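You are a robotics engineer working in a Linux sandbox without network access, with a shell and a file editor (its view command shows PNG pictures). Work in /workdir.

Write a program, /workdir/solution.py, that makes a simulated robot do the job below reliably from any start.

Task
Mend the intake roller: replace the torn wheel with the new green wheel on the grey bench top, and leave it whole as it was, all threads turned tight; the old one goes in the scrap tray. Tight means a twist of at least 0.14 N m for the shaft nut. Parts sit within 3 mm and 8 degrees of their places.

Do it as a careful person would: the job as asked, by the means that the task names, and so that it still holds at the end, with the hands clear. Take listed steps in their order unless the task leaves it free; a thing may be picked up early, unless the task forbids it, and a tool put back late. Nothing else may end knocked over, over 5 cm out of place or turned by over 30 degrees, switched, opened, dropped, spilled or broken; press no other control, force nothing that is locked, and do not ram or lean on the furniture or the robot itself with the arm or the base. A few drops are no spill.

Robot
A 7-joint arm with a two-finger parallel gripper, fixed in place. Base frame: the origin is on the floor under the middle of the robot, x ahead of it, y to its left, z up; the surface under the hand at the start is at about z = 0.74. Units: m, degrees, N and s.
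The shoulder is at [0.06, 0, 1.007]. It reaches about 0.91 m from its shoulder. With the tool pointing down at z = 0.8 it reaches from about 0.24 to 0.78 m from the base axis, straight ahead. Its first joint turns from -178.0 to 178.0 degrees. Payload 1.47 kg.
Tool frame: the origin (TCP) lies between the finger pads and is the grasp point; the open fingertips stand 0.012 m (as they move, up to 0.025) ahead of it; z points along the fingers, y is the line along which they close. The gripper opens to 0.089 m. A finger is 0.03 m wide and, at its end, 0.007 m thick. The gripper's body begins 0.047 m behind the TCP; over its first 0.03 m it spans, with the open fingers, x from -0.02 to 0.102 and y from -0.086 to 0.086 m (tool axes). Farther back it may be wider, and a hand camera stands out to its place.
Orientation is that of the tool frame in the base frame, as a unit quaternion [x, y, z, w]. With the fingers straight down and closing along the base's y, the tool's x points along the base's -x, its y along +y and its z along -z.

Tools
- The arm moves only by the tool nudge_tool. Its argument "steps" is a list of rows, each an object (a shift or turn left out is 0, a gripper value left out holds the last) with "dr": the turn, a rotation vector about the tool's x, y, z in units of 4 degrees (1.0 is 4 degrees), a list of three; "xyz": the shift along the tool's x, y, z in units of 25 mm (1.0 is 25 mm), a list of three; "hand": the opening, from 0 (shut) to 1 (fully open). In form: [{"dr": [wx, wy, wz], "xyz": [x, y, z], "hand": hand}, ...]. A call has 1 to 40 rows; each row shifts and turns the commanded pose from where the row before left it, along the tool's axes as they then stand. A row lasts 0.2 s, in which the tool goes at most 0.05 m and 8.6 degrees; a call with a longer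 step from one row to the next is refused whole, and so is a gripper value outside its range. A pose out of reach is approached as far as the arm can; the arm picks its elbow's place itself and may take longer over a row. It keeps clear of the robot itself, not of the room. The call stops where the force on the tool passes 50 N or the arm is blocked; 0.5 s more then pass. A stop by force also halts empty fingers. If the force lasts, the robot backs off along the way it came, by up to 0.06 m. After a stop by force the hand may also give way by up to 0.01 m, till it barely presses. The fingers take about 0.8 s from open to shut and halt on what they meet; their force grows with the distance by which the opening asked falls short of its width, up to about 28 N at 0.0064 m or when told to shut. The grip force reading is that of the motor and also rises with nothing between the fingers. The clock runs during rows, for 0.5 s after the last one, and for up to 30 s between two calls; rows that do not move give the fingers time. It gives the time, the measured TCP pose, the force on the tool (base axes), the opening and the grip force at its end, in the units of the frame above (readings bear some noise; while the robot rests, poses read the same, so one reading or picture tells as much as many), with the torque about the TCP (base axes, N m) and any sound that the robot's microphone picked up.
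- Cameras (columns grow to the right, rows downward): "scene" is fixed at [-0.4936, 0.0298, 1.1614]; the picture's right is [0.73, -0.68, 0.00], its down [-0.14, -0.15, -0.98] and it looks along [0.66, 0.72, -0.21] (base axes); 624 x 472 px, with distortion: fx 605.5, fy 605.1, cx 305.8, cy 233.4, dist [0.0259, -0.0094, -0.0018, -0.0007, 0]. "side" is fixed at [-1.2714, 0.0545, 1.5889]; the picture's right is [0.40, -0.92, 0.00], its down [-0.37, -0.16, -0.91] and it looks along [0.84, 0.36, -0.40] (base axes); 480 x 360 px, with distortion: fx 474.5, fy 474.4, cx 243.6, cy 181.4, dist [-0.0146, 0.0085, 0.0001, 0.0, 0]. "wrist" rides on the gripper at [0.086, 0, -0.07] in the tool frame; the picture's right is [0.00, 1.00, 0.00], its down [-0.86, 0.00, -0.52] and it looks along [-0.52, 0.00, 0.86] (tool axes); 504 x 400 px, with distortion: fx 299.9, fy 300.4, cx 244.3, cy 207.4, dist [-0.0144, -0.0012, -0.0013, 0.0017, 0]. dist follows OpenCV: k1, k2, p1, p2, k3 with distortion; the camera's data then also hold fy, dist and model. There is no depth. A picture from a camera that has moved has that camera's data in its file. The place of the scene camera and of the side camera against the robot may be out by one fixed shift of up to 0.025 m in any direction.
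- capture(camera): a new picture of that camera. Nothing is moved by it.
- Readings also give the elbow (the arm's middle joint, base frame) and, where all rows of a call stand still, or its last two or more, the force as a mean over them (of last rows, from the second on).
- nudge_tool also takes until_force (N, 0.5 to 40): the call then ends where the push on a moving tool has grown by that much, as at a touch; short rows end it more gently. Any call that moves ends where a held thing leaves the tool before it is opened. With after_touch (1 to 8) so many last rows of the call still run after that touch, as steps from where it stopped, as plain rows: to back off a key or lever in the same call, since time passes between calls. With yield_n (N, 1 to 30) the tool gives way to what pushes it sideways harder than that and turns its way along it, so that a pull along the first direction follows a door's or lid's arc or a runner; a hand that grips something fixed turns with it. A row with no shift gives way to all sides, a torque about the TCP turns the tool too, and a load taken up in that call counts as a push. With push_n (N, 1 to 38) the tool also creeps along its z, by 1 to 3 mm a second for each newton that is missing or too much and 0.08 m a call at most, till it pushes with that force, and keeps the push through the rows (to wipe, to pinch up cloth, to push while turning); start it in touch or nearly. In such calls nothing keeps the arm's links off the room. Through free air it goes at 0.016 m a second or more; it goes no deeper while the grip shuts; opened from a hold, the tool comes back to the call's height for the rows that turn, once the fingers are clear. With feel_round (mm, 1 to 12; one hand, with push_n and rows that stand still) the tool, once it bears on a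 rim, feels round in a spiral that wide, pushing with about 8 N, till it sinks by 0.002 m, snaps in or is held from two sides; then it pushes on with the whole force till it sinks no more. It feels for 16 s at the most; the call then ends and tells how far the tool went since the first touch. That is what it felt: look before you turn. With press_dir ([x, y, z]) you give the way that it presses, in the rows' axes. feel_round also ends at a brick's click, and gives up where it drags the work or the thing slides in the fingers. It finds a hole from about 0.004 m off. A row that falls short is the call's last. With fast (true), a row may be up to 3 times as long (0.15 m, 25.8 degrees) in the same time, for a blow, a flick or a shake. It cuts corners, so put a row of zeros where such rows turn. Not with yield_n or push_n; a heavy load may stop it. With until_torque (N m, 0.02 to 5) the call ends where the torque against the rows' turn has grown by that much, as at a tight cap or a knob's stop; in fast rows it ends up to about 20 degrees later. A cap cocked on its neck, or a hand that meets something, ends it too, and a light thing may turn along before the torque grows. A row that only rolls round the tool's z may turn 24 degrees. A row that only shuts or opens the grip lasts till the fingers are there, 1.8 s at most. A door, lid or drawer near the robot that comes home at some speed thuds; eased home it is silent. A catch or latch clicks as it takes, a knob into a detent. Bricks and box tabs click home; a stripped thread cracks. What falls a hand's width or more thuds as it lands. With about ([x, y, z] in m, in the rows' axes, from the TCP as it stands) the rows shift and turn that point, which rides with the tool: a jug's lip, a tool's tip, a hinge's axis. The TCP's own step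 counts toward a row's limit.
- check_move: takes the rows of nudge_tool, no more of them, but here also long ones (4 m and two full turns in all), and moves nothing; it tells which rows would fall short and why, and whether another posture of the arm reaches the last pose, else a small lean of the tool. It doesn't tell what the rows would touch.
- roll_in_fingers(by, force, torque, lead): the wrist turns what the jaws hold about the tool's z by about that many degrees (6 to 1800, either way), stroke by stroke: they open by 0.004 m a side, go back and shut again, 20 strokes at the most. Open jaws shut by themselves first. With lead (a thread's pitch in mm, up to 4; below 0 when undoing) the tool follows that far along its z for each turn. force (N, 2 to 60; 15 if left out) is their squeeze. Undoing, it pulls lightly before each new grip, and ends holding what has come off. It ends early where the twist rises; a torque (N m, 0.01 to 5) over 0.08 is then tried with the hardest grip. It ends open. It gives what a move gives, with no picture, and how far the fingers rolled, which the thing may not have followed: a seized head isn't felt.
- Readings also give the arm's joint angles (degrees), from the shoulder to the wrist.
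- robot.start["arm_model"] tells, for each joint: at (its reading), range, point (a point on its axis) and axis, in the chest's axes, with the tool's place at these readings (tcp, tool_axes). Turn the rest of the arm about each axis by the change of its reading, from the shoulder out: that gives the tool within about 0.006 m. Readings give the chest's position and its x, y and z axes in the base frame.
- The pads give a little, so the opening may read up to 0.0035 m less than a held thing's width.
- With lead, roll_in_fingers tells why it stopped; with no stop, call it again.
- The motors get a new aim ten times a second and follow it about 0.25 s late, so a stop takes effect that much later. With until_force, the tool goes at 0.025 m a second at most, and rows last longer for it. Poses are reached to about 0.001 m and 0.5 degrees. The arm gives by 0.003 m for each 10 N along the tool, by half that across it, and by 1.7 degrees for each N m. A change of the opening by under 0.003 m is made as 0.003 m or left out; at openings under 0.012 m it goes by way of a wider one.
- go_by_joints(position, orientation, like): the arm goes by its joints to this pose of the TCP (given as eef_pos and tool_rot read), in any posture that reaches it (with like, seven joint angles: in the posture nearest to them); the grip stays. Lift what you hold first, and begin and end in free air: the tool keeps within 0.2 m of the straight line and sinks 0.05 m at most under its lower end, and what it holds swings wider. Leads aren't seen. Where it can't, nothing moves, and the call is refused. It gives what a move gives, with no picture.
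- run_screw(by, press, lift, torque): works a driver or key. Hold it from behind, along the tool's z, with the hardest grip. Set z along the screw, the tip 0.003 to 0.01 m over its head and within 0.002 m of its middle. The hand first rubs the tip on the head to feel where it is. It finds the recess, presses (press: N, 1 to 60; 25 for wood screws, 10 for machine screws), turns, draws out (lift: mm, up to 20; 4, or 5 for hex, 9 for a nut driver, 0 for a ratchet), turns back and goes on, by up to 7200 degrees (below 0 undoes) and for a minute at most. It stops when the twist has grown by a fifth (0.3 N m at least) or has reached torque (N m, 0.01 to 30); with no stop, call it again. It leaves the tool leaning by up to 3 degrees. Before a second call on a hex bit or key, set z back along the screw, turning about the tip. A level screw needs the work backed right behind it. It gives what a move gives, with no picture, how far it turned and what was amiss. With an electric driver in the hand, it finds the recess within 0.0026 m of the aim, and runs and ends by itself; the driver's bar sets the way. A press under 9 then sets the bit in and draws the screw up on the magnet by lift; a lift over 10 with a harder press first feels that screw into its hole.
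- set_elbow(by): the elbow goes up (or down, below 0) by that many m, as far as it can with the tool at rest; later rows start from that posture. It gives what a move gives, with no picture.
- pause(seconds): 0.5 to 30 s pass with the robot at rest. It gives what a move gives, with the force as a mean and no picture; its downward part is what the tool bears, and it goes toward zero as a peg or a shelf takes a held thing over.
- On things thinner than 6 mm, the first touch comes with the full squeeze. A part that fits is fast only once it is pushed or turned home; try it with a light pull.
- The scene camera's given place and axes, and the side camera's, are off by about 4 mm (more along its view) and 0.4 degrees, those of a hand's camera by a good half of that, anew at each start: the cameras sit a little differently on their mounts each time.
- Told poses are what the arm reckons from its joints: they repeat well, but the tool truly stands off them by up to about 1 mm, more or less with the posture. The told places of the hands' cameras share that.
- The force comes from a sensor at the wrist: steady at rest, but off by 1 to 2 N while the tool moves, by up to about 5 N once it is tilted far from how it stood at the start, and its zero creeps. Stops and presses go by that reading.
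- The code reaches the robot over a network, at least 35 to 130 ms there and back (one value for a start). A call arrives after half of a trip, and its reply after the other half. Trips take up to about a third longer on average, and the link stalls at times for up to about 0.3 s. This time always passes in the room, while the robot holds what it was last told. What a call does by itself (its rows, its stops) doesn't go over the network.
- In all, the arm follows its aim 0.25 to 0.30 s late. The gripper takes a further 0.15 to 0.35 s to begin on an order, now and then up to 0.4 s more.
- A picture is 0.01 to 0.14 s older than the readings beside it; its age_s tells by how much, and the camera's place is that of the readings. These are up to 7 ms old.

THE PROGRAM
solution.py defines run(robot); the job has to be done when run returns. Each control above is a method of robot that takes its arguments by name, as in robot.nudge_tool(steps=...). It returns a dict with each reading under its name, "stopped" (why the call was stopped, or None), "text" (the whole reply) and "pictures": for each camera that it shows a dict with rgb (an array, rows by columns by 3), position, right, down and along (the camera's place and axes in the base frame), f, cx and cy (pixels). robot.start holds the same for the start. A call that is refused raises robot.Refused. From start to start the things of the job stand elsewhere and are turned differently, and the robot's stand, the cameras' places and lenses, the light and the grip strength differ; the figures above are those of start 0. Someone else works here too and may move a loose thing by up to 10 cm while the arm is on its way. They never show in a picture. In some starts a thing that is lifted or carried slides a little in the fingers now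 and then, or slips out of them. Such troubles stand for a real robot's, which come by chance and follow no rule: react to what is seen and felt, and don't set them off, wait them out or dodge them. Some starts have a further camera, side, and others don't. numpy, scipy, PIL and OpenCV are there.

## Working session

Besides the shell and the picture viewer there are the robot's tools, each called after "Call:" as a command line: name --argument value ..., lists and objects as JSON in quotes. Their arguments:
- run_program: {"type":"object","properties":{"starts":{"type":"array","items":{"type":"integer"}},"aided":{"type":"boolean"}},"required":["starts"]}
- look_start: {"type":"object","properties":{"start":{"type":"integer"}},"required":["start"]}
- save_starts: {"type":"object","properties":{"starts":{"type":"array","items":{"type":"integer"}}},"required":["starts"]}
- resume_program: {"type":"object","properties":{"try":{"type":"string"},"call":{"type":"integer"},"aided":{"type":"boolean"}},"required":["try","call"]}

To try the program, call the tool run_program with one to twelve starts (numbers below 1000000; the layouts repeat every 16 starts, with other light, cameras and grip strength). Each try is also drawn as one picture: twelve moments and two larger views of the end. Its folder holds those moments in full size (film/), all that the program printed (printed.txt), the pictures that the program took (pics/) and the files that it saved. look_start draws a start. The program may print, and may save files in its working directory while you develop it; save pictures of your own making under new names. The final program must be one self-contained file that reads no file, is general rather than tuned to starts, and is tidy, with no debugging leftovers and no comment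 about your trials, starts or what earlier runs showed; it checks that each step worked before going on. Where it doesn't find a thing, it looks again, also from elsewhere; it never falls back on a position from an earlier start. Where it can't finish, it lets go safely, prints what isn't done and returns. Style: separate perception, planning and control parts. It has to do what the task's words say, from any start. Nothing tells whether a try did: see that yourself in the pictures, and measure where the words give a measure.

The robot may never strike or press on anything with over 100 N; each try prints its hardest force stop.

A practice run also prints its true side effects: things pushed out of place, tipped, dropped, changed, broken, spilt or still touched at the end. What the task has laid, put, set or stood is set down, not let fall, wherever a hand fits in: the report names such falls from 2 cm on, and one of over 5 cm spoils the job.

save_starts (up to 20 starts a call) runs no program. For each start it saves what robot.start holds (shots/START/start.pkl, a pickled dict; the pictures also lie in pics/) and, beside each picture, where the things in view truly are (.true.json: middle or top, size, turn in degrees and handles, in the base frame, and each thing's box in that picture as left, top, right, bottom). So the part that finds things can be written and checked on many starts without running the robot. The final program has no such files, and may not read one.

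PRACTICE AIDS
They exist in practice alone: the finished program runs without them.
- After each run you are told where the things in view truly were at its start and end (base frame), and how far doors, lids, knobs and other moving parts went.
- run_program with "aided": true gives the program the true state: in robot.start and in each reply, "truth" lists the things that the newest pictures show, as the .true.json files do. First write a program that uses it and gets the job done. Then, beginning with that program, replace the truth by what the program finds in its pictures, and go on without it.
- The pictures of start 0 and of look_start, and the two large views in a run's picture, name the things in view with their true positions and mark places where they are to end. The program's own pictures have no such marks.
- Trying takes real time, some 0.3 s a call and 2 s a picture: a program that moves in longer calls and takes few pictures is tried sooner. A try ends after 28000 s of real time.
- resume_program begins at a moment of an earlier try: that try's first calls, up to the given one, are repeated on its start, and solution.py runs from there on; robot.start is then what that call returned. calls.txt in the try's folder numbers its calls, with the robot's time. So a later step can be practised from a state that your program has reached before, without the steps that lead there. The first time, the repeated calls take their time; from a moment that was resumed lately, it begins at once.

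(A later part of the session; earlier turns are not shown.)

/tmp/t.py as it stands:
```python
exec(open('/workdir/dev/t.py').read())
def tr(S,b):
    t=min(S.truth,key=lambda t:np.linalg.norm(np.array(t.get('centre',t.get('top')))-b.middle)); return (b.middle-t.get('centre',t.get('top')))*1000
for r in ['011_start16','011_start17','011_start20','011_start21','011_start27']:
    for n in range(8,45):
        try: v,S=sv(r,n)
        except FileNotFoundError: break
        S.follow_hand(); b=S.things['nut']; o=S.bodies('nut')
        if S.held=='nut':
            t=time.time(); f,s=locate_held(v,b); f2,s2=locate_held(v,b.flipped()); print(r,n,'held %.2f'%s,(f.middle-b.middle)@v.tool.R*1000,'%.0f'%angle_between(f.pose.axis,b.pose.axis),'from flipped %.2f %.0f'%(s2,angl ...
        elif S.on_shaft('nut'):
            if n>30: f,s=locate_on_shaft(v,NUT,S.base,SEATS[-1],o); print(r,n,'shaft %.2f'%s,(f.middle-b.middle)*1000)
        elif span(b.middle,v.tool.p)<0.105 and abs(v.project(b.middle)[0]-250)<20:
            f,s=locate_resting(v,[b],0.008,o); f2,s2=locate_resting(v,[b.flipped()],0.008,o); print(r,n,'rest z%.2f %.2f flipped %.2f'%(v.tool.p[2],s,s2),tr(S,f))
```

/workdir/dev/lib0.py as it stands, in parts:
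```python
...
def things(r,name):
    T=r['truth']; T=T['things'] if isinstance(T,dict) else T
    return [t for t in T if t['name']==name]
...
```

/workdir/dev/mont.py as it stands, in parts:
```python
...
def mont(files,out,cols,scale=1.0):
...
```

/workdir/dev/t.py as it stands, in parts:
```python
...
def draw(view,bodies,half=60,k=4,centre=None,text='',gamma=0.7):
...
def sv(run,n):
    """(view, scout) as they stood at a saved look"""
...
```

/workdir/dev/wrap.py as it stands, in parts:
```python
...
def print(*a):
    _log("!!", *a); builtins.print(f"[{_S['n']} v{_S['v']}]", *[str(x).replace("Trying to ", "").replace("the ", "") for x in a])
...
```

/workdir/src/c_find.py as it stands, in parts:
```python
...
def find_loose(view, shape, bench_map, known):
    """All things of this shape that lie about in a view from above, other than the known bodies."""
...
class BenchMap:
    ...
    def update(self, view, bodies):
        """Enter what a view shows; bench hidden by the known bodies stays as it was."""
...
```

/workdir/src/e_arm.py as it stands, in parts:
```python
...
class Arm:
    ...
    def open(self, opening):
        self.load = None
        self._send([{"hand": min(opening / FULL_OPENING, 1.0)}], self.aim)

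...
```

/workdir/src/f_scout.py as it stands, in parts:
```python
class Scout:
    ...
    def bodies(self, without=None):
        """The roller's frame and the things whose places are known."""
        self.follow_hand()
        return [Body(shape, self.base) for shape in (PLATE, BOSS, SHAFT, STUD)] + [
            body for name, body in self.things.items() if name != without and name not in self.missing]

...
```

```bash
cd /workdir; cat src/e_arm.py src/f_scout.py
```

```text
# ======================================================================
# Control
# ======================================================================

class Setback(Exception):
    """A step did not go as it should; it can be tried again."""
    weight = 1


class NotInSight(Setback):
    """A whole search has been in vain."""
    weight = 6


class Arm:
    """Moves the tool to poses in the base frame and works the gripper."""
    SHIFT_UNIT, TURN_UNIT, MOST_ROWS = 0.025, 4.0, 40
    UNFOLDED = (0, 0, 110, 0, 45, 0)    # the joints after the first
    SQUEEZE = 0.012     # asked of the fingers beyond a part's width: their full force

    def __init__(self, robot):
        self.robot = robot
        self.readings = robot.start
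        self.aim = self.pose
        self.safe_level = NOMINAL_BENCH + TRAVEL
        self.load = None    # the width of the held part

    @property
    def pose(self):
        return Pose(np.array(self.readings["eef_pos"]), Rotation.from_quat(self.readings["tool_rot"]).as_matrix())

    @property
    def opening(self):
        return self.readings["opening"]

    @property
    def joints(self):
        return list(self.readings["joint angles"])

    @property
    def twist(self):
        """The torque against turning clockwise, as seen from above."""
        return self.readings["ft_torque"][2]

    def _row(self, shift, rotation):
        return {"xyz": (shift / self.SHIFT_UNIT).tolist(), "dr": (rotation / self.TURN_UNIT).tolist()}

    def _rows(self, goals, stride, sweep):
        rows = []
        for start, goal in zip([self.aim, *goals], goals):
            shift, rotation = goal.p - start.p, turn_of(start.R.T @ goal.R)
            count = 1 + int(max(np.linalg.norm(shift) / stride, np.linalg.norm(rotation) / sweep))
            rows += [self._row(shift @ start.R @ turn(rotation * k / count) / count, rotation / count)
                     for k in range(count)]
        return rows

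    def _send(self, rows, goal, **limits):
        """Run rows that lead to the goal; tells whether one of the limits ended them early."""
        for first in range(0, len(rows), self.MOST_ROWS):
            self.readings = self.robot.nudge_tool(steps=rows[first:first + self.MOST_ROWS], **limits)
            reason = self.readings["stopped"] or "out of reach" in self.readings["text"] and "fell short"
            if reason:
                self.rest()
                self.relax()
                self._check_load()
                if not (limits and "asked" in reason):
                    raise Setback(f"the arm {reason}")
                return True
        self.aim = goal
        self._check_load()
        return False

    def _check_load(self):
        if self.load is not None and self.opening < self.load - 0.005:
            self.load = None
            raise Setback("the part has left the fingers")

    def _go_by_joints(self, goal, like):
        self.readings = self.robot.go_by_joints(position=goal.p.tolist(), like=like,
                                                orientation=Rotation.from_matrix(goal.R).as_quat().tolist())
        self.aim = self.pose if self.readings["stopped"] else goal

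    def relax(self):
        """Aim at where the tool is, so that it pushes on nothing."""
        self._go_by_joints(self.pose, self.joints)

    def rest(self, seconds=0.5):
        self.readings = self.robot.pause(seconds=seconds)

    def _legs(self, goal):
        """The way to a pose: straight up to the safe level, across, and straight down."""
        start, end = (pose.at_height(max(pose.p[2], self.safe_level)) for pose in (self.aim, goal))
        if span(start.p, end.p) < 0.004 and np.linalg.norm(turn_of(start.R.T @ end.R)) < 4:
            return [[goal]]
        return ([[start]] * int(start.p[2] > self.aim.p[2] + 0.003) + [arc(start, end)]
                + [[goal]] * int(end.p[2] > goal.p[2]))

    def reaches(self, goal):
        goals = list(itertools.chain(*self._legs(goal)))
        return "would fall short" not in self.robot.check_move(steps=self._rows(goals, 0.1, 45))

    def _pose_at(self, angles):
        """The tool's pose at these joint angles."""
        model = self.robot.start["arm_model"]
        pose = Pose(np.array(model["tcp"]), Rotation.from_matrix(np.transpose(model["tool_axes"])).as_matrix())
        for angle, at, axis, point in reversed(list(zip(angles, model["at"], model["axis"], model["point"]))):
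            pose = pose.turned(turn(np.array(axis) * (angle - at)), np.array(point))
        return Pose(np.array(self.readings["chest position"]), np.transpose(self.readings["chest axes"])) @ pose

    def unfold(self, goal):
        """Go to a pose in free air, into the posture with the elbow up and the wrist unwound."""
        self._go_by_joints(goal, [float(bearing(goal.p)), *self.UNFOLDED])

    def untwist(self):
        """Rise and unfold, a little at a time, if the forearm has rolled over; tells whether it had."""
        twisted = abs(self.joints[4]) > 80
        if twisted:
            self.move(self.aim.at_height(max(self.aim.p[2], self.safe_level + 0.05)))
            for angles in np.linspace(self.joints, [bearing(self.aim.p), *self.UNFOLDED], 8)[1:]:
                pose = self._pose_at(angles)
                self._go_by_joints(pose.at_height(max(pose.p[2], self.safe_level + 0.05)), angles.tolist())
        return twisted

    def raise_elbow(self):
        if abs(self.joints[2]) > 20:
            self.readings = self.robot.set_elbow(by=0.1)

    def move(self, *goals, stride=0.03):
        self._send(self._rows(goals, stride, 7), goals[-1])

    def travel(self, goal):
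        for leg in self._legs(goal):
            self.move(*leg)

    def feel(self, goal, force, stride=0.004):
        """Move gently toward the goal; tells whether something pushed back by that force."""
        return self._send(self._rows([goal], stride, 2), goal, until_force=force)

    def press(self, force, rows, **manner):
        """Push straight down with that force while the rows run, then take the push off."""
        self.readings = self.robot.nudge_tool(steps=rows, push_n=force, press_dir=(-UP @ self.aim.R).tolist(), **manner)
        self.relax()
        self._check_load()

    def seek_hole(self, force):
        """Feel round with the held part till it sinks, and push it as far as it will go."""
        self.press(force, [{}] * 2, feel_round=2.5)

    def wiggle(self, force, about):
        """Push the held part on while twisting it to and fro about a point given in the tool frame."""
        rows = [self._row(0 * UP, 1.5 * way * UP @ self.aim.R) for way in np.repeat([1, -1, -1, 1] * 2, 3)]
        self.press(force, rows, about=about.tolist(), yield_n=2)

    def settle(self, goal, point=np.zeros(3), within=0.0008):
        """Take out what the arm falls short of a pose, for a point given in the tool frame."""
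        for _ in range(3):
            error = goal.outward(point) - self.pose.outward(point)
            if np.linalg.norm(error * [1, 1, 0.5]) < within:
                break
            self.aim = goal.shifted(-0.8 * error)
            self.move(goal)

    def roll(self, angle, pitch=0.0, sweep=20, **limits):
        """Turn about the tool's z, following a thread of that pitch; tells whether a limit ended it."""
        count = 1 + int(abs(angle) / sweep)
        shift = UP * pitch * angle / 360
        return self._send([self._row(shift / count, UP * angle / count)] * count,
                          self.aim @ Pose(shift, turn(UP * angle)), **limits)

    def open(self, opening):
        self.load = None
        self._send([{"hand": min(opening / FULL_OPENING, 1.0)}], self.aim)

    def back_off(self):
        """Lift the hand gently to the safe level; what does not come along is let go."""
        for attempt in range(4):
            if self.load is None or attempt > 1:
                self.open(self.opening + FREE_GAP)
            if self.aim.p[2] > self.safe_level - 0.005 or not self.feel(self.aim.at_height(self.safe_level), 12, 0.005):
                self.untwist()
                return
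        raise Setback("the hand is caught")

    def grip(self, width):
        """Close on a part of that width; tells whether it is between the pads."""
        self.open(width - self.SQUEEZE)
        if self.opening > width + 0.002 or self.readings["finger_force"] < 10:
            self.rest()
        self.load = width if abs(self.opening - width) < 0.004 else None
        return self.load is not None


class Scout:
    """Takes the wrist camera to where it can see, and keeps track of the things of the job."""

    def __init__(self, arm):
        self.arm = arm
        self.mount = arm.pose.inverse() @ told_camera(arm.robot.start["pictures"]["wrist"])
        self.base = self.map = self.torn = None
        self.things = {}        # name: the body as last known
        self.missing = set()    # names of those that are no longer there
        self.doubted = []       # places where a find was not borne out
        self.held = None        # the held part's name
        self.in_hand = None     # and its body in the tool frame

    @property
    def bench(self):
        return self.base.p[2]

    def bodies(self, without=None):
        """The roller's frame and the things whose places are known."""
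        self.follow_hand()
        return [Body(shape, self.base) for shape in (PLATE, BOSS, SHAFT, STUD)] + [
            body for name, body in self.things.items() if name != without and name not in self.missing]

    def obstacles(self, without):
        return np.concatenate([obstacle_points(self.bodies(without), self.bench), self.map.clutter(self.bodies())])

    def free_pose(self, options, opening, name):
        """The best of some (pose, cost) options at which the hand touches nothing but that thing, or None."""
        poses = ranked_poses(options, opening, self.obstacles(name), self.bench)
        return next(filter(self.arm.reaches, poses[:40]), None)

    def on_shaft(self, name):
        return span(self.things[name].middle, self.base.p) < 0.01

    def attach(self, name, body):
        self.held, self.in_hand = name, Body(body.shape, self.arm.pose.inverse() @ body.pose)
        self.follow_hand()

    def follow_hand(self):
        """Bring the held part's place up to date; it is missing once it has left the fingers."""
        if self.held:
            self.things[self.held] = Body(self.in_hand.shape, self.arm.pose @ self.in_hand.pose)
            if self.arm.load is None:
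                self.missing.add(self.held)
                self.held = None

    def look(self):
        self.arm.rest()
        picture = Picture(self.arm.robot.capture(camera="wrist")["pictures"]["wrist"])
        return View(picture, self.arm.pose @ self.mount, self.arm.pose, self.arm.opening)

    def survey(self, place, height=TRAVEL, short=0.1):
        """Look down on a place and enter what is seen in the map."""
        pose = viewpoint(place, self.bench + height, short)
        self.arm.travel(pose)
        if self.arm.untwist():
            self.arm.travel(pose)
        self.arm.raise_elbow()
        view = self.look()
        self.map.update(view, self.bodies())
        return view

    def spot(self):
        """A view from above that shows the roller, and the roller's rough pose."""
        sightings = (spot_roller(View(Picture(data), told_camera(data)), NOMINAL_BENCH)
                     for data in self.arm.robot.start["pictures"].values())
        sweep = (SHOULDER + 0.62 * heading(azimuth) for azimuth in range(90, -121, -30))
        for place in itertools.chain((base.p for base in sightings if base), sweep):
            self.arm.unfold(viewpoint(place, NOMINAL_BENCH + OVERVIEW, 0.1))
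            view = self.look()
            base = spot_roller(view, NOMINAL_BENCH)
            if base:
                return view, base
        raise NotInSight("it is not in sight")

    def measure_roller(self):
        """Find the roller, measure it and the camera's mount from several sides, and see which wheel is torn."""
        overview, base = self.spot()
        base, self.mount = fit_roller_and_mount([overview], base, self.mount, (4, 3, 2))
        self.arm.travel(viewpoint(base.p, NOMINAL_BENCH + TRAVEL, 0.0))
        views = [self.look()]
        base, self.mount = fit_roller_and_mount([overview, *views], base, self.mount, (8, 5, 3, 2))
        for aside in (90, 0, -90):
            self.arm.travel(Pose(at_height(base.p, self.arm.safe_level), tool_axes(bearing(base.p) + aside, 0)))
            views.append(self.look())
        base, self.mount = fit_roller_and_mount(views, base, self.mount, (12, 8, 5, 3, 2, 1.5) * 2)
        views, bodies = [view.remounted(self.mount) for view in views], roller_bodies(base)
        if min(support(view, body, bodies) for view in views for body in (bodies[0], bodies[-1])) < SURE:
            self.arm.travel(overview.tool)
            raise Setback("its pictures do not agree")
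        self.torn = min((index for index, shape in enumerate(STACK) if shape is WHEEL),
                        key=lambda index: greenness(views, base, index))
        self.things = {name: stack_body(base, index, TORN_WHEEL if index == self.torn else None)
                       for index, name in enumerate(NAMES)}
        self.base, self.map = base, BenchMap(base.p)
        self.arm.safe_level = self.bench + TRAVEL

    def take_stock(self):
        """Map the bench round the roller, and find the scrap tray and the new wheel."""
        views = [self.survey(self.base.p + aside * heading(bearing(self.base.p) + 90), OVERVIEW, 0.12)
                 for aside in (0.15, -0.2)]
        for name, shape in (("tray", TRAY), ("new wheel", WHEEL)):
            self.search(name, shape, self.base.p, views[::-1])
        self.map.note_fixtures(self.bodies(), views)

    def find(self, name):
        """Look where a thing was last, and search for it if it is not there."""
        last = self.things[name]
        if name not in self.missing and self.on_shaft(name):
            return last
        if name in self.missing and span(last.middle, self.base.p) < 0.08 and self.find_on_shaft(name):
            return self.things[name]
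        view = self.survey(last.middle)
        if name in self.missing or not self.confirm(name, view):
            self.search(name, last.shape, last.middle, [view])
        return self.things[name]

    def note(self, name, body, score):
        """Enter a fit of a thing, or that it is missing; tells whether the fit is believed."""
        if score < SURE or sum(np.linalg.norm(body.middle - place) < 0.01 for place in self.doubted) > 1:
            self.missing.add(name)
            return False
        self.things[name] = body
        self.missing.discard(name)
        return True

    def doubt(self, name):
        self.missing.add(name)
        self.doubted.append(self.things[name].middle)

    def confirm(self, name, view):
        """Tell whether a view shows a thing at about its known pose, and note what it shows."""
        return self.note(name, *locate_resting([view], turned_ways(self.things[name]), 0.008, self.bodies(name)))

    def study(self, name, find):
        """Look at a find from above and, if it is a part, from the side; tells whether it is borne out."""
        def note_from(views, body):
            return self.note(name, *locate_any_way(views, body.shape, body.foot, max(0.008, 0.4 * body.shape.radius),
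                                                   self.bodies(name)))

        above = self.survey(find.middle)
        if note_from([above], find) and find.shape.is_round:
            self.arm.open(find.shape.width + 2 * SIDE_GAP)
            pose = self.free_pose(side_views(self.things[name].foot), self.arm.opening, None)
            if pose:
                self.arm.travel(pose)
                note_from([above, self.look()], self.things[name])
        return name not in self.missing

    def find_on_shaft(self, name):
        """Tell whether a part is on the shaft, above those known to be there, and note where."""
        view = self.survey(self.base.p, TRAVEL + 0.03, 0.12)
        below = sum(self.on_shaft(other) for other in set(self.things) - self.missing - {name})
        return self.note(name, *locate_on_shaft(view, self.things[name].shape, self.base, SEATS[below],
                                                self.bodies(name)))

    def search(self, name, shape, around, views):
        """Go through these views and then ever more round a place, till a closer look bears out a find."""
        self.missing.add(name)
        for view in itertools.chain(views, (self.survey(*stop) for stop in search_route(around))):
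            finds = find_loose(view, shape, self.map, self.bodies())
            finds.sort(key=lambda find: span(find[0].middle, around) - find[1])
            if any(self.study(name, body) for body, _ in finds):
                return
        self.doubted.clear()
        raise NotInSight(f"the {name} is not in sight")
```

```bash
cd /workdir; cat src/g_job.py; cat dev/wrap.py dev/inj.py dev/mk.sh
```

```text
# ======================================================================
# The job
# ======================================================================

class Handler:
    """Takes parts, carries them and sets them down."""

    def __init__(self, robot):
        self.arm = Arm(robot)
        self.scout = Scout(self.arm)

    def holds(self, name):
        self.scout.follow_hand()
        return self.scout.held == name

    def load_height(self):
        """Of the held part's foot above the bench."""
        return self.arm.pose.outward(self.scout.in_hand.pose.p)[2] - self.scout.bench

    def lower(self, goal):
        """Feel straight down to a pose; tells whether it was reached. One stop alone may be the sensor's noise."""
        return any(not self.arm.feel(goal, 5) or self.arm.pose.p[2] < goal.p[2] + 0.002 for _ in range(2))

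    def land(self, goal):
        """Lower the held part till it bears on something; tells whether that was at about the goal's height."""
        if self.lower(goal.shifted(UP * 0.006)):
            for _ in range(2):
                if self.arm.pose.p[2] > goal.p[2] + 0.001:
                    self.arm.feel(goal.shifted(-UP * 0.025), 3.5, 0.0012)
        return abs(self.arm.pose.p[2] - goal.p[2]) < 0.018

    def close_on(self, name, grasp, width):
        """Go down round a part with the open hand and grip it; the pads centre it and set it square to them."""
        body = self.scout.things[name]
        reached = self.lower(grasp.shifted(UP * 0.001))
        if reached:
            self.arm.settle(grasp)
        if not reached or not self.arm.grip(width):
            self.scout.doubt(name)
            raise Setback(f"the fingers did not close on the {name}")
        closing, axis = self.arm.pose.R[:, 1], body.pose.axis
        square = axis - (axis @ closing) * closing if width == body.shape.width else (axis @ closing) * closing
        self.scout.attach(name, body.moved(-self.arm.pose.inward(body.middle)[1] * closing,
                                           turn_of(swing(axis, square / np.linalg.norm(square)))))

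    def release(self, name, body):
        """Let go of a part that now rests as this body, and draw the hand up."""
        self.scout.held = None
        self.scout.things[name] = body
        self.arm.open(self.arm.opening + 2 * FREE_GAP)
        self.arm.move(self.arm.aim.shifted(UP * HOVER), stride=0.01)

    def inspect(self, view):
        """Measure how the held part sits in the fingers; tells whether the view showed it clearly."""
        self.scout.follow_hand()
        if not self.scout.held:
            raise Setback("the part has left the fingers")
        body, score = locate_held(view, self.scout.things[self.scout.held])
        if score > SURE:
            self.scout.attach(self.scout.held, body)
        return score > SURE

    def pick_up(self, name):
        body = self.scout.things[name]
        for options, width, gap in grasp_plans(body):
            grasp = self.scout.free_pose(options, width + 2 * gap, name)
            if grasp:
                break
        else:
            self.scout.missing.add(name)
            raise Setback(f"the hand cannot get at the {name}")
        self.arm.open(width + 2 * gap)
        self.arm.travel(grasp.shifted(UP * HOVER))
        seen = self.scout.confirm(name, self.scout.look())
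        if not seen or abs(self.scout.things[name].pose.axis @ body.pose.axis) < 0.96:
            raise Setback(f"the {name} is no longer as it was")
        grasp = grasp.shifted(self.scout.things[name].middle - body.middle)
        self.arm.settle(grasp.shifted(UP * HOVER), within=0.002)
        self.close_on(name, grasp, width)
        self.arm.move(self.arm.aim.shifted(UP * HOVER), stride=0.01)

    def set_down(self, name, places):
        """Set the held part on the first of these places that the hand can get at; tells whether there was one."""
        opening = self.arm.opening + 2 * FREE_GAP
        for place in places:
            planned = self.scout.free_pose([(landing_pose(self.scout.in_hand, place, bearing(place) + aside), 0)
                                            for aside in range(-130, 131, 5)], opening, name)
            if planned:
                break
        else:
            return False
        self.arm.travel(planned.shifted(UP * HOVER))
        view = self.scout.look()
        self.inspect(view)
        pose = landing_pose(self.scout.in_hand, place, azimuth_of(planned.R[:, 1]) + 90)
        if angle_between(pose.axis, planned.axis) > 8 and not self.scout.free_pose([(pose, 0)], opening, name):
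            raise Setback(f"the {name} sits otherwise in the fingers")
        tray = self.scout.things["tray"]
        if is_over(place, tray) and not (self.scout.confirm("tray", view)
                                         and span(self.scout.things["tray"].middle, tray.middle) < 0.006):
            raise Setback("the tray is no longer where it was")
        self.arm.move(pose.shifted(UP * HOVER))
        if not self.land(pose):
            raise Setback(f"the {name} did not come to rest where it should")
        self.release(name, Body(self.scout.in_hand.shape, pose @ self.scout.in_hand.pose).resting_on(place))
        if not self.scout.confirm(name, self.scout.look()):
            raise Setback(f"the {name} is not seen where it was set down")
        return True

    def free_places(self, name):
        """Places for a part on bench that has just been looked at."""
        def places():
            return parking_places(self.scout.things[name].shape, self.scout.map, self.scout.base,
                                  self.scout.bodies(name))

        self.scout.survey((places() or [self.scout.base.p])[0])
        return places()

    def park(self, name, places=None):
        if not self.set_down(name, places or self.free_places(name)):
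            raise Setback(f"there is no room for the {name}")

    def regrip(self, name):
        """Stand the held part on free bench, as near upright as it will go, so that the step takes it anew."""
        self.park(name)
        raise Setback(f"the {name} needs a new grip")

    def sits_at(self, tilt, within):
        """Tell whether the held part is upright when the hand has about this tilt."""
        upright_at, lacking = resting_tilt(self.scout.in_hand)
        return not lacking and abs(upright_at - tilt) < within

    def let_go(self):
        """Lower whatever is still held till it rests on something, open, and lift the hand."""
        if self.arm.load is not None:
            self.lower(self.arm.aim.at_height(self.scout.bench))
            self.arm.open(self.arm.opening + 2 * FREE_GAP)
        self.arm.back_off()


class Mender(Handler):
    """The steps of the repair. Each can be begun anew from whatever state a setback has left."""
    STROKE = 250.0      # of the wrist on the nut, between two grips
    TIGHT = 0.22        # N m; the task asks for 0.14 at least

    def steps(self):
        """The steps in their order, each as (description, action)."""
        yield "find the roller", self.scout.measure_roller
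        yield "find the scrap tray and the new wheel", self.scout.take_stock
        torn = self.scout.torn
        for name in reversed(NAMES[torn + 1:]):
            yield f"take off the {name}", partial(self.remove, name)
        yield "lay the torn wheel in the scrap tray", partial(self.scrap, NAMES[torn])
        for index, name in enumerate(["new wheel", *NAMES[torn + 1:-1]], torn):
            yield f"put on the {name}", partial(self.fit, name, index)
        yield "screw the nut on tight", self.fasten
        yield "see that the torn wheel is still in the tray", partial(self.scrap, NAMES[torn])
        yield "see that the roller is whole", self.check_roller

    def take(self, name):
        """Get hold of a part that has just been found."""
        if not self.scout.on_shaft(name):
            self.pick_up(name)
        elif name == "nut":
            self.unscrew()
        else:
            self.draw_off(name)

    def draw_off(self, name):
        body = self.scout.things[name]
        grasp = grasp_pose(body, bearing(body.middle), WORK_TILT)
        self.arm.open(body.shape.width + 2 * SIDE_GAP)
        self.arm.travel(grasp.at_height(self.arm.safe_level))
        self.close_on(name, grasp, body.shape.width)
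        clear = self.arm.aim.shifted(UP * (STUD_TOP + 0.004 - self.load_height()))
        if all(self.arm.feel(clear, 12, 0.005) for _ in range(3)):
            raise Setback(f"the {name} binds on the shaft")

    def remove(self, name):
        if not self.holds(name):
            in_tray = lies_in(self.scout.find(name), self.scout.things["tray"])
            if not in_tray and not self.scout.on_shaft(name):
                return
        places = self.free_places(name)
        if not self.holds(name):
            self.take(name)
        self.park(name, places)

    def scrap(self, name):
        tray = self.scout.find("tray")
        if not self.holds(name):
            if lies_in(self.scout.find(name), tray):
                return
            self.take(name)
        if not self.sits_at(20, 30) or not self.set_down(name, [tray.pose.p + UP * TRAY_FLOOR]):
            self.regrip(name)

    def bring_to_roller(self, name, tilt, within):
        """Carry the held part to the roller and see that it sits in the fingers as it must."""
        if not (self.sits_at(tilt, within) and self.inspect(self.scout.survey(self.scout.base.p, short=0.08))
                and self.sits_at(tilt, within)):
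            self.regrip(name)

    def fit(self, name, index):
        if not self.holds(name):
            self.scout.find(name)
            self.take(name)
        self.bring_to_roller(name, WORK_TILT, 17)
        held = self.scout.in_hand
        pose_at = partial(threading_pose, held.pose, self.scout.base)
        above, seated = pose_at(STUD_TOP + 0.01), pose_at(SEATS[index] + 0.003)
        if clearance(seated, held.shape.width, self.scout.obstacles(name)) < 0.001 or not self.arm.reaches(seated):
            self.regrip(name)
        self.arm.travel(above)
        self.arm.settle(above, held.pose.p, 0.001)
        if not self.lower(pose_at(HEX_TOP + 0.002)) or not self.slide_home(pose_at(HEX_TOP + 0.002), SEATS[index]):
            raise Setback(f"the {name} does not go down the shaft")
        self.release(name, stack_body(self.scout.base, index))

    def slide_home(self, entry, seat):
        """Work the held part from the stud onto the hexagon and down to its seat; tells whether it got there."""
        foot, home = self.scout.in_hand.pose.p, seat + 0.003
        for twist in (0, 5, -5):
            start = entry.turned(turn(UP * twist), self.scout.base.p)
            if twist:
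                if self.arm.feel(self.arm.aim.at_height(start.p[2]), 15, 0.005):
                    break
                self.arm.move(start)
            self.arm.settle(start, foot)
            self.arm.seek_hole(8)
            for _ in range(4):
                if home < self.load_height() < HEX_TOP - 0.006:
                    self.arm.wiggle(8, foot)
            if self.load_height() < home:
                return True
        return False

    def nut_height(self):
        """Of the nut's foot above the bench, as last known."""
        return self.scout.things["nut"].pose.p[2] - self.scout.bench

    def grip_nut(self, height, aside):
        """Grip the nut on the stud, where its foot is at that height, with the wrist rolled to that side."""
        nut = Body(NUT, self.scout.base.shifted(UP * height))
        grasp = grasp_pose(nut, bearing(nut.middle) + aside, 0, TIP_GAP + 0.001)
        at_nut = self.holds("nut")
        self.scout.held = None
        self.scout.things["nut"] = nut
        self.arm.open(NUT.width + 2 * SIDE_GAP)
        if at_nut:
            self.arm.roll(hand_angles(self.arm.aim)[0] - aside)
        else:
            self.arm.travel(grasp.at_height(self.arm.safe_level))
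        self.close_on("nut", grasp, NUT.width)

    def nut_is_caught(self):
        """Tell by a light pull whether the held nut is on its thread."""
        start = self.arm.pose.p[2]
        return self.arm.feel(self.arm.aim.shifted(UP * 0.01), 4, 0.0012) and self.arm.pose.p[2] < start + 0.003

    def unscrew(self):
        height = np.clip(self.nut_height(), SEATS[-1], STUD_TOP)
        while height < STUD_TOP + 0.002:
            self.grip_nut(height, -self.STROKE / 2)
            self.arm.roll(-self.STROKE, THREAD_PITCH)
            height += THREAD_PITCH * self.STROKE / 360
            if height > STUD_TOP - 0.004 and not self.nut_is_caught():
                return
        raise Setback("the nut has not come off its thread")

    def start_nut(self):
        """Set the held nut on the stud and give it its first turn."""
        self.bring_to_roller("nut", 0, 8)
        base, held = self.scout.base, self.scout.in_hand
        above = placing_pose(held, base.p + UP * (STUD_TOP + 0.004), bearing(base.p) + self.STROKE / 2)
        self.arm.travel(above.shifted(UP * 0.01))
        self.lower(above)
        self.arm.settle(above, held.pose.p)
        if not self.arm.feel(above.shifted(-UP * 0.012), 3.5, 0.001):
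            raise Setback("the nut did not meet the stud")
        self.arm.seek_hole(5)
        start = self.arm.aim.shifted(-UP * 0.001)
        self.arm.move(*[start.turned(turn(-UP * angle), base.p).shifted(-UP * THREAD_PITCH * angle / 360)
                        for angle in np.linspace(0, self.STROKE, 11)[1:]])
        if not self.nut_is_caught():
            raise Setback("the nut has not caught its thread")

    def fasten(self):
        caught = False
        if not self.holds("nut"):
            self.scout.find("nut")
            if self.scout.on_shaft("nut"):
                self.grip_nut(self.nut_height(), 0)
                caught = self.nut_is_caught()
            else:
                self.pick_up("nut")
        if not caught:
            self.start_nut()
        height = np.clip(self.load_height(), SEATS[-1], STUD_TOP)
        for _ in range(14):
            self.grip_nut(height, self.STROKE / 2)
            if self.arm.roll(self.STROKE, THREAD_PITCH, until_torque=0.1) and self.tighten(height):
                return self.release("nut", stack_body(self.scout.base, len(STACK) - 1))
            height = max(height - THREAD_PITCH * self.STROKE / 360, SEATS[-1])
        raise Setback("the nut does not come tight")

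    def tighten(self, height):
        """Turn the nut on by small steps; tells whether it came tight."""
        self.grip_nut(height, 30)
        tight_steps = 0
        for _ in range(35):
            self.arm.roll(2, sweep=2)
            tight_steps += self.arm.twist >= self.TIGHT
            if tight_steps == 3:
                return True
        return False

    def check_roller(self):
        """The nut is down on a full stack only if all that is below it sits as it should."""
        if not self.scout.find_on_shaft("nut") or abs(self.nut_height() - SEATS[-1]) > 0.003:
            raise Setback("the nut is not seen in its place")


def persist(description, action, arm, patience):
    """Do a step, beginning it anew after each setback; tells whether it got done."""
    spent = 0
    while spent < patience:
        try:
            if spent:
                arm.back_off()
            action()
            return True
        except (Setback, arm.robot.Refused) as setback:
            print(f"Trying to {description}: {setback}.")
            spent += getattr(setback, "weight", 1)
    return False


def run(robot):
    mender = Mender(robot)
    for description, action in mender.steps():
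        if not persist(description, action, mender.arm, 24):
            print(f"Not done: {description}, and all that follows it.")
            persist("let go", mender.let_go, mender.arm, 2)
            return
    print("The roller is mended.")


# ---- dev wrapper ----
import pickle, builtins, traceback, time as _time
np.set_printoptions(precision=1, suppress=True, linewidth=220)
_LOG = open("log.txt", "w", buffering=1)
_S = {"n": 0, "t": 0, "v": 0, "truth": None}
def _log(*a): _LOG.write(" ".join(map(str, a)) + "\n")
def print(*a):
    _log("!!", *a); builtins.print(f"[{_S['n']} v{_S['v']}]", *[str(x).replace("Trying to ", "").replace("the ", "") for x in a])
_SHAPES = {v: k for k, v in globals().items() if isinstance(v, Prism)}
def _b(b): return None if b is None else f"{_SHAPES[b.shape]} mid {b.middle*1000} yaw {b.pose.yaw if b.is_flat else azimuth_of(b.pose.axis):.0f} tilt {angle_between(b.pose.axis, UP):.0f}"
def _pk(b): return (_SHAPES[b.shape], b.pose.p, b.pose.R)
_INJ = {"rate": 0.0, "left": 0, "rng": None, "salt": 0, "only": None}
def _inject(robot, name, kw):
    m = _S.get("mender")
    if not _INJ["left"] or name != "nudge_tool" or m is None or m.arm.load is None or "push_n" in kw or "xyz" not in kw["steps"][0]: return None
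    if _INJ["rng"] is None: _INJ["rng"] = np.random.default_rng(int(abs(sum(robot.start["pictures"]["wrist"]["position"])) * 1e6 + robot.start["pictures"]["wrist"]["f"] * 100) + _INJ["salt"])
    if _INJ["only"] and m.scout.held not in _INJ["only"]: return None
    rows = kw["steps"]
    for k, row in enumerate(rows):
        if _INJ["rng"].random() < _INJ["rate"] * np.linalg.norm(row["xyz"]) * 0.025:
            if k:
                r = robot.nudge_tool(**{**kw, "steps": rows[:k]})
                if r["stopped"]: return r
                _S["n"] += 1
            _INJ["left"] -= 1; w = m.arm.load
            robot.nudge_tool(steps=[{**r, "hand": (w + 0.007) / FULL_OPENING} for r in (rows[k:k + 4] if "until_force" not in kw else [{}])]); robot.pause(seconds=0.5)
            r = dict(robot.nudge_tool(steps=[{"hand": (w - Arm.SQUEEZE) / FULL_OPENING}])); _S["n"] += 2
            print("INJECT", m.scout.held, np.array(r["eef_pos"]) * 1000); r["stopped"] = "stopped in row: injected drop"
            return r
_init = Mender.__init__
def _init2(self, robot): _init(self, robot); _S["mender"] = self
Mender.__init__ = _init2
class _Robot:
    def __init__(s, r): s._r = r; s.start = r.start; s.Refused = r.Refused
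    def __getattr__(s, name):
        def call(**kw):
            r = _inject(s._r, name, kw) or getattr(s._r, name)(**kw); _S["n"] += 1
            if "eef_pos" in r and name != "pause" and (name != "go_by_joints" or kw["like"][3] == 110):
                _S["t"] = r["t"]
                P = Pose(np.array(r["eef_pos"]), Rotation.from_quat(r["tool_rot"]).as_matrix())
                extra = {k: v for k, v in r.items() if k not in ("stopped", "text", "t", "eef_pos", "tool_rot", "force", "mean force", "ft_torque", "opening", "finger_force", "joint angles", "elbow", "chest position", "chest axes", "pictures", "truth") and "joints allow" not in k and "stopped in" not in k}
                _log(f"   #{_S['n']} t{r['t']} {name[:5]} n{len(kw.get('steps', []))}", *[f"{k[6:7]}{v}" for k, v in kw.items() if k.startswith("until")], P.p * 1000, np.array(hand_angles(P)), "F", r["force"], "Tz", r["ft_torque"][2], "op", round(r["opening"] * 1000, 1), r["finger_force"], (r["stopped"] or "").replace("the force on the tool changed by as much as was asked", "TOUCH").split(";")[0][11:100], extra or "")
            elif name == "check_move" and "would fall short" in r: _log("   check", r["would fall short"][:150])
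            if name == "capture": _S["last"] = r
            return r
        return call
def _trace(cls, names):
    for n in names:
        def make(f, n):
            def g(self, *a, **k):
                _log(">", n, *[x for x in a if isinstance(x, (str, int))]); r = f(self, *a, **k)
                if isinstance(r, (bool, np.bool_)): _log("<", n, r)
                return r
            return g
        if hasattr(cls, n): setattr(cls, n, make(getattr(cls, n), n))
_trace(Mender, ["remove","scrap","fit","fasten","pick_up","draw_off","set_down","regrip","slide_home","unscrew","start_nut","tighten","check_roller"])
_trace(Arm, ["back_off"])
_trace(Scout, ["find", "search", "study", "find_on_shaft", "measure_roller", "take_stock"])
_look = Scout.look
def _look2(self):
    v = _look(self); _S["v"] += 1; r = _S["last"]
    d = {"pictures": r["pictures"], "state": {k: x for k, x in self.arm.readings.items() if k not in ("pictures", "truth")}, "truth": r.get("truth"), "mount": (self.mount.p, self.mount.R),
         "base": self.base and (self.base.p, self.base.R), "things": {n: _pk(b) for n, b in self.things.items()}, "missing": set(self.missing), "held": self.held, "in_hand": self.in_hand and (self.in_hand.pose.p, self.in_hand.pose.R),
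         "map": self.map and tuple(np.packbits(x) for x in (self.map.bare, self.map.taken, self.map.fixtures))}
    pickle.dump(d, open(f"v{_S['v']}.pkl", "wb")); _log(f"  VIEW v{_S['v']}")
    return v
Scout.look = _look2
def _truth(b):
    T = _S["last"].get("truth")
    if not T or b is None: return ""
    t = min(T, key=lambda t: np.linalg.norm(np.array(t.get("centre", t.get("top"))) - b.middle))
    return f"TRUE {t['name']} d {(b.middle - t.get('centre', t.get('top'))) * 1000} dyaw {wrap(b.pose.yaw - t['yaw'], 60):.1f} tilt {t.get('tilt')}"
def _spy(f):
    def g(view, *a, **k):
        r = f(view, *a, **k)
        if f.__name__ == "locate_held" and r[0] is not None: _log("  held", _b(r[0]), f"s{r[1]:.2f} slid", (r[0].middle - a[0].middle) @ view.tool.R * 1000, turn_of(r[0].pose.R @ a[0].pose.R.T) @ view.tool.R, _truth(r[0]))
        elif f.__name__ == "refit_roller": _log("  refit", (r.p - a[0].p) * 1000)
        else: _log("  "+f.__name__[7:11], _b(r[0]), f"s{r[1]:.2f}", _truth(r[0]))
        return r
    return g
locate_held, locate_any_way, locate_on_shaft = map(_spy, (locate_held, locate_any_way, locate_on_shaft))
_confirm = Scout.confirm
def _confirm2(self, name, view):
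    global locate_resting
    keep = locate_resting; locate_resting = _spy(keep)
    try: return _confirm(self, name, view)
    finally: locate_resting = keep
Scout.confirm = _confirm2
_run = run
def run(robot):
    try: _run(_Robot(robot))
    except Exception: print(traceback.format_exc()[-900:])
_INJ.update(rate=1.1, left=4, salt=0)
cd /workdir; cat src/*.py > solution.py; [ "$1" = clean ] || cat dev/wrap.py >> solution.py; [ -n "$2" ] && cat $2 >> solution.py; (cd /tmp && python -c "exec(open('/workdir/solution.py').read())") && wc -l solution.py
```

```bash
cd /workdir; cat dev/t.py dev/t11.py dev/f.py dev/L.sh dev/V.sh dev/ed.py; ls; ls runs 2>/dev/null | tail -20
```

```text
import pickle,glob,sys,time,os
exec(''.join(open(f).read() for f in sorted(glob.glob('/workdir/src/*.py'))))
from PIL import Image, ImageDraw
sys.path.insert(0,'/workdir/dev'); from mont import mont
np.set_printoptions(precision=2,suppress=True,linewidth=200)
M0=Pose(np.array([0.0856,0,-0.0692]),Rotation.from_matrix(np.column_stack([[0,1,0],[-0.856,0,-0.517],[-0.517,0,0.856]])).as_matrix())
def raw(run,n): return pickle.load(open(f'/workdir/runs/{run}/{n}.pkl','rb'))
def lv(run,n,mode='tool',mount=M0):
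    d=raw(run,n); p=d['pictures']['wrist']; s=d['state']
    tool=Pose(np.array(s['eef_pos']),Rotation.from_quat(s['tool_rot']).as_matrix())
    tc=told_camera(p)@M0.inverse()
    if mode=='cam': tool=tc
    if mode=='mix': tool=Pose(tool.p,tc.R)
    return View(Picture(p),tool@mount,tool,s['opening']),d.get('truth')
def draw(view,bodies,half=60,k=4,centre=None,text='',gamma=0.7):
    c=view.project(bodies[-1].middle) if centre is None else centre
    x0,y0=int(c[0]-half),int(c[1]-half)
    im=Image.fromarray((255*(view.picture.rgb/255)**gamma).astype(np.uint8)).crop((x0,y0,x0+2*half,y0+2*half)).resize((int(2*half*k),int(2*half*k)),Image.BICUBIC); D=ImageDraw.Draw(im)
    for b in bodies:
        for u,v in view.project(b.edges(b.visible_edges(view,bodies))[0]):
            u,v=(u-x0+.5)*k,(v-y0+.5)*k; D.rectangle([u-1,v-1,u,v],fill=(255,0,255))
    D.text((3,3),text,fill=(255,255,0))
    return im
class FakeArm: load=1
def sv(run,n):
    """(view, scout) as they stood at a saved look"""
    d=raw(run,f'v{n}'); v,_=lv(run,f'v{n}',mount=Pose(*d['mount'])); S=Scout.__new__(Scout); S.arm=FakeArm(); S.arm.pose=v.tool
    S.mount=Pose(*d['mount']); S.base=d['base'] and Pose(*d['base']); S.things={k:Body(globals()[s],Pose(p,R)) for k,(s,p,R) in d['things'].items()}
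    S.missing=d['missing']; S.held=d['held']; S.in_hand=S.held and Body(S.things[S.held].shape,Pose(*d['in_hand'])); S.doubted=[]; S.truth=d['truth']
    if d['map']:
        S.map=BenchMap(S.base.p); S.map.bare,S.map.taken,S.map.fixtures=(np.unpackbits(x)[:len(S.map.places)]>0 for x in d['map'])
        S.map.once_bare=S.map.bare.copy()
        if n>9: S.map.first_views=[lv(run,f'v{k}',mount=S.mount)[0] for k in (6,7)]
    return v,S
def full(run,n,k=1,bodies=True):
    v,S=sv(run,n); im=draw(v,S.bodies() if bodies and S.base else [],252,k,(252,252),f'{run} v{n}'); return im.crop((0,0,im.width,int(400*k)))
# find_loose on saved survey views, each part taken as missing
exec(open('/workdir/dev/t.py').read())
from multiprocessing import Pool
TN={'middle wheel':'torn wheel','upper spacer':'hex spacer','nut':'shaft nut','collar':'shaft collar','top wheel':'green wheel'}
def job(a):
    run,n,name=a
    v,S=sv(run,n)
    if S.base is None or 'tray' not in S.things or S.held or v.tool.p[2]<0.95: return []
    S.missing.add(name); shape=S.things[name].shape; S.map.update(v,S.bodies())
    T=[t for t in S.truth if t['name']==TN[name] and span(t['centre'],S.base.p)>0.02]
    out=[]; hit=False
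    for b,s in find_loose(v,shape,S.map,S.bodies()):
        ok=any(np.linalg.norm(b.middle-t['centre'])<0.012 for t in T); hit|=ok
        out.append((name,'T' if ok else 'F',run,n,round(s,2),(b.middle*1000).round(),round(angle_between(b.pose.axis,UP))))
    if name!='top wheel' and T and not hit:
        p=np.array(T[0]['centre'])+ring(shape.radius,0)
        if v.shows(p,S.bodies(),0.004).all(): out.append((name,'M',run,n,0,(np.array(T[0]['centre'])*1000).round(),T[0].get('tilt')))
    return out
if __name__=='__main__':
    names=sys.argv[1].split(','); step=int(sys.argv[2]); jobs=[]
    for run in sorted(sum([glob.glob(f'/workdir/runs/{r}*') for r in sys.argv[3:]],[])):
        N=len(glob.glob(run+'/v*.pkl')); jobs+=[(os.path.basename(run),n,name) for n in range(10,min(N,110)+1,step) for name in names]
    R=sum(Pool(2).map(job,jobs,4),[])
    for name in names:
        T=[r[4] for r in R if r[:2]==(name,'T')]; print(name,'true',len(T),np.percentile(T,[0,10,50,100]) if T else '')
        for k in 'FM':
            L=sorted([r for r in R if r[:2]==(name,k)],key=lambda r:-r[4]); print(' ',k,len(L),*[f"\n    {r[2]}:{r[3]} {r[4]} {r[5]} t{r[6]}" for r in L[:8]])
exec(open('/workdir/dev/t.py').read())
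# usage: f.py cols scale draw run:n,n,n ...
ims=[]
for a in sys.argv[4:]:
    r,ns=a.split(':'); r=os.path.basename(sorted(glob.glob(f'/workdir/runs/*{r}'))[-1])
    ims+=[full(r,int(n),float(sys.argv[2]),int(sys.argv[3])) for n in ns.split(',')]
mont(ims,'/workdir/dev/z.png',int(sys.argv[1]))
# L.sh run from to
awk -v a=$2 -v b=$3 '{ if (match($0,/^   #[0-9]+/)) n=substr($1,2)+0; if (n>=a && n<=b) print }' /workdir/runs/$1/log.txt | sed 's/^   //; s/nudge //; s/{.stopped in.*//; s/  */ /g; s/, / /g' | cut -c1-${4:-170}
# V.sh run from to : only views, fits and setbacks
sh /workdir/dev/L.sh $1 $2 $3 200 | grep -E '^!!|^ (rest|held|any_|on_s)|VIEW' | sed -E 's/ mid / /; s/dyaw [-0-9.]+ //; s/TRUE ([a-z]+) [a-z]+ d/T:\1/; s/\[ /[/g; s/([0-9]{3})\.[0-9]?/\1/g; s/Trying to [^:]*://; s/ tilt / t/g; s/ yaw / y/' | tr '\n' '|' | sed 's/| VIEW /\n/g'; echo
def sub(p,a,b):
    p='/workdir/src/'+p; s=open(p).read(); assert s.count(a)==1,(p,a,s.count(a)); open(p,'w').write(s.replace(a,b))
def cut(p,a,b,new):
    p='/workdir/src/'+p; s=open(p).read(); i=s.index(a); j=s.index(b,i) if b else len(s); open(p,'w').write(s[:i]+new+s[j:])
dev
pics
runs
shots
solution.py
src
start0
011_start28
012_start27
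013_start18
013_start19
013_start24
013_start25
013_start26
013_start29
013_start30
013_start31
014_start19
015_start19
016_start32
016_start33
016_start34
016_start35
016_start36
016_start37
016_start38
016_start39
```

```bash
cd /workdir; export OMP_NUM_THREADS=1; python dev/f.py 2 1.3 0 016_start32:60,100 016_start33:110 016_start39:60; df -h . | tail -1; du -sh runs
```

```text
/dev/vda        252G  3.6G   78G   5% /
2.3G	runs
```

View /workdir/dev/z.png

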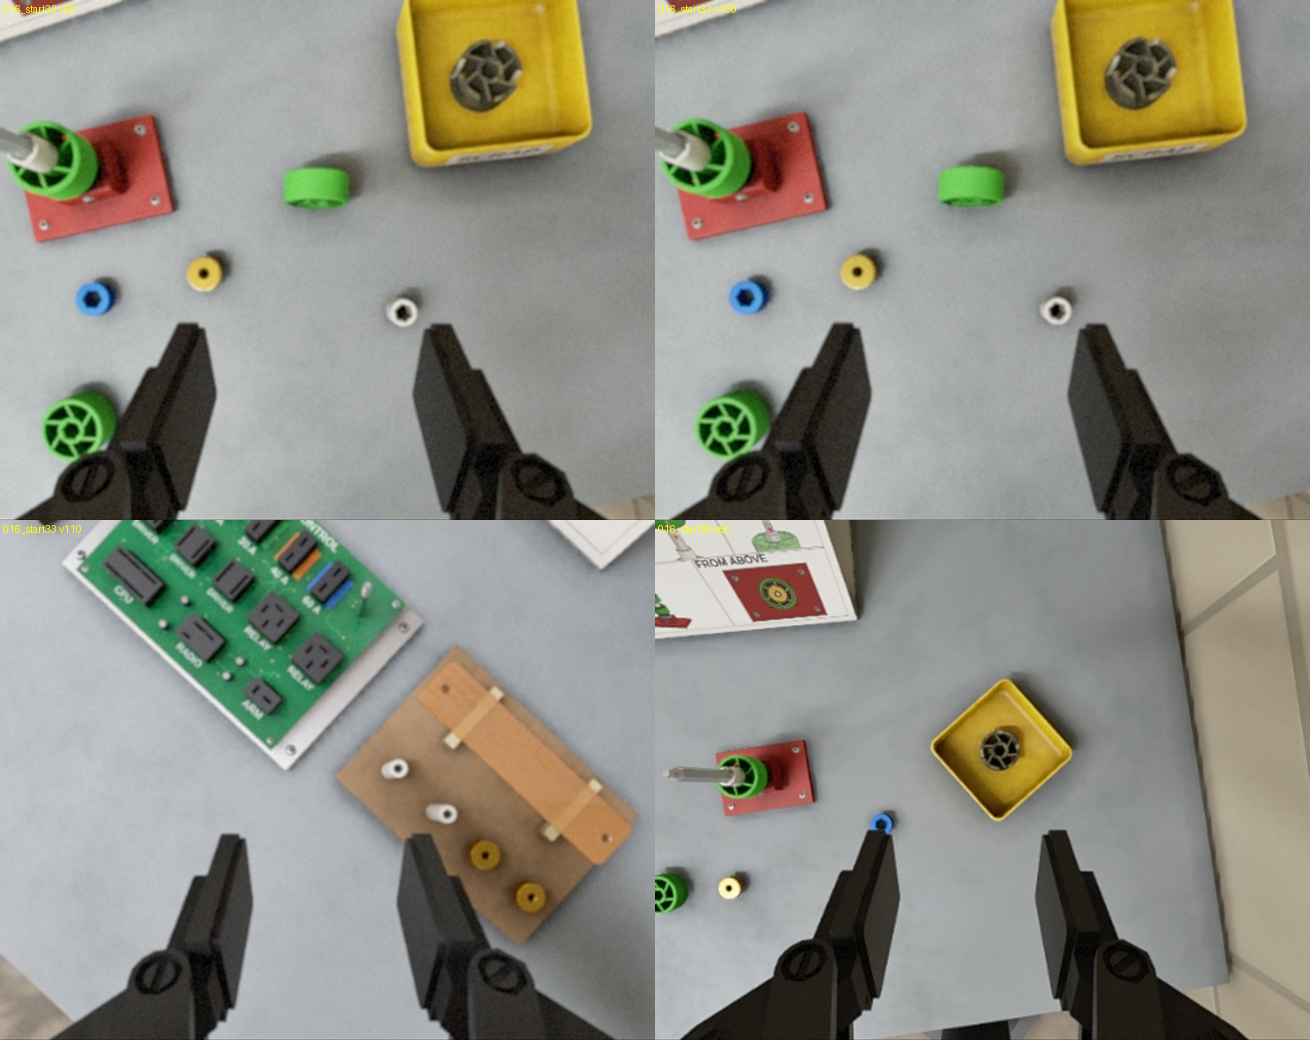

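```bash
cd /workdir; export OMP_NUM_THREADS=1; cat > dev/t12.py <<'E'
exec(open('/workdir/dev/t.py').read())
ims=[]
for run,n,name in eval(sys.argv[1]):
    v,S=sv(run,n); S.missing.add(name); shape=S.things[name].shape; S.map.update(v,S.bodies())
    t0=time.time(); F=find_loose(v,shape,S.map,S.bodies()); print(run,n,name,len(F),round(time.time()-t0,1))
    for b,s in F:
        ims.append(draw(v,[b],40,3,text=f'{run[-2:]}:{n} {name} {s:.2f} {(b.middle*1000).round()}'))
mont(ims,'/workdir/dev/z.png',5)
E
python dev/t12.py "[('016_start32',100,'nut'),('016_start32',95,'nut'),('016_start33',110,'middle wheel'),('016_start33',105,'upper spacer'),('016_start39',60,'upper spacer'),('016_start33',95,'nut')]"
```

```text
016_start32 100 nut 2 6.0
016_start32 95 nut 2 5.7
016_start33 110 middle wheel 2 6.6
016_start33 105 upper spacer 1 4.8
016_start39 60 upper spacer 1 2.4
016_start33 95 nut 0 7.0
```

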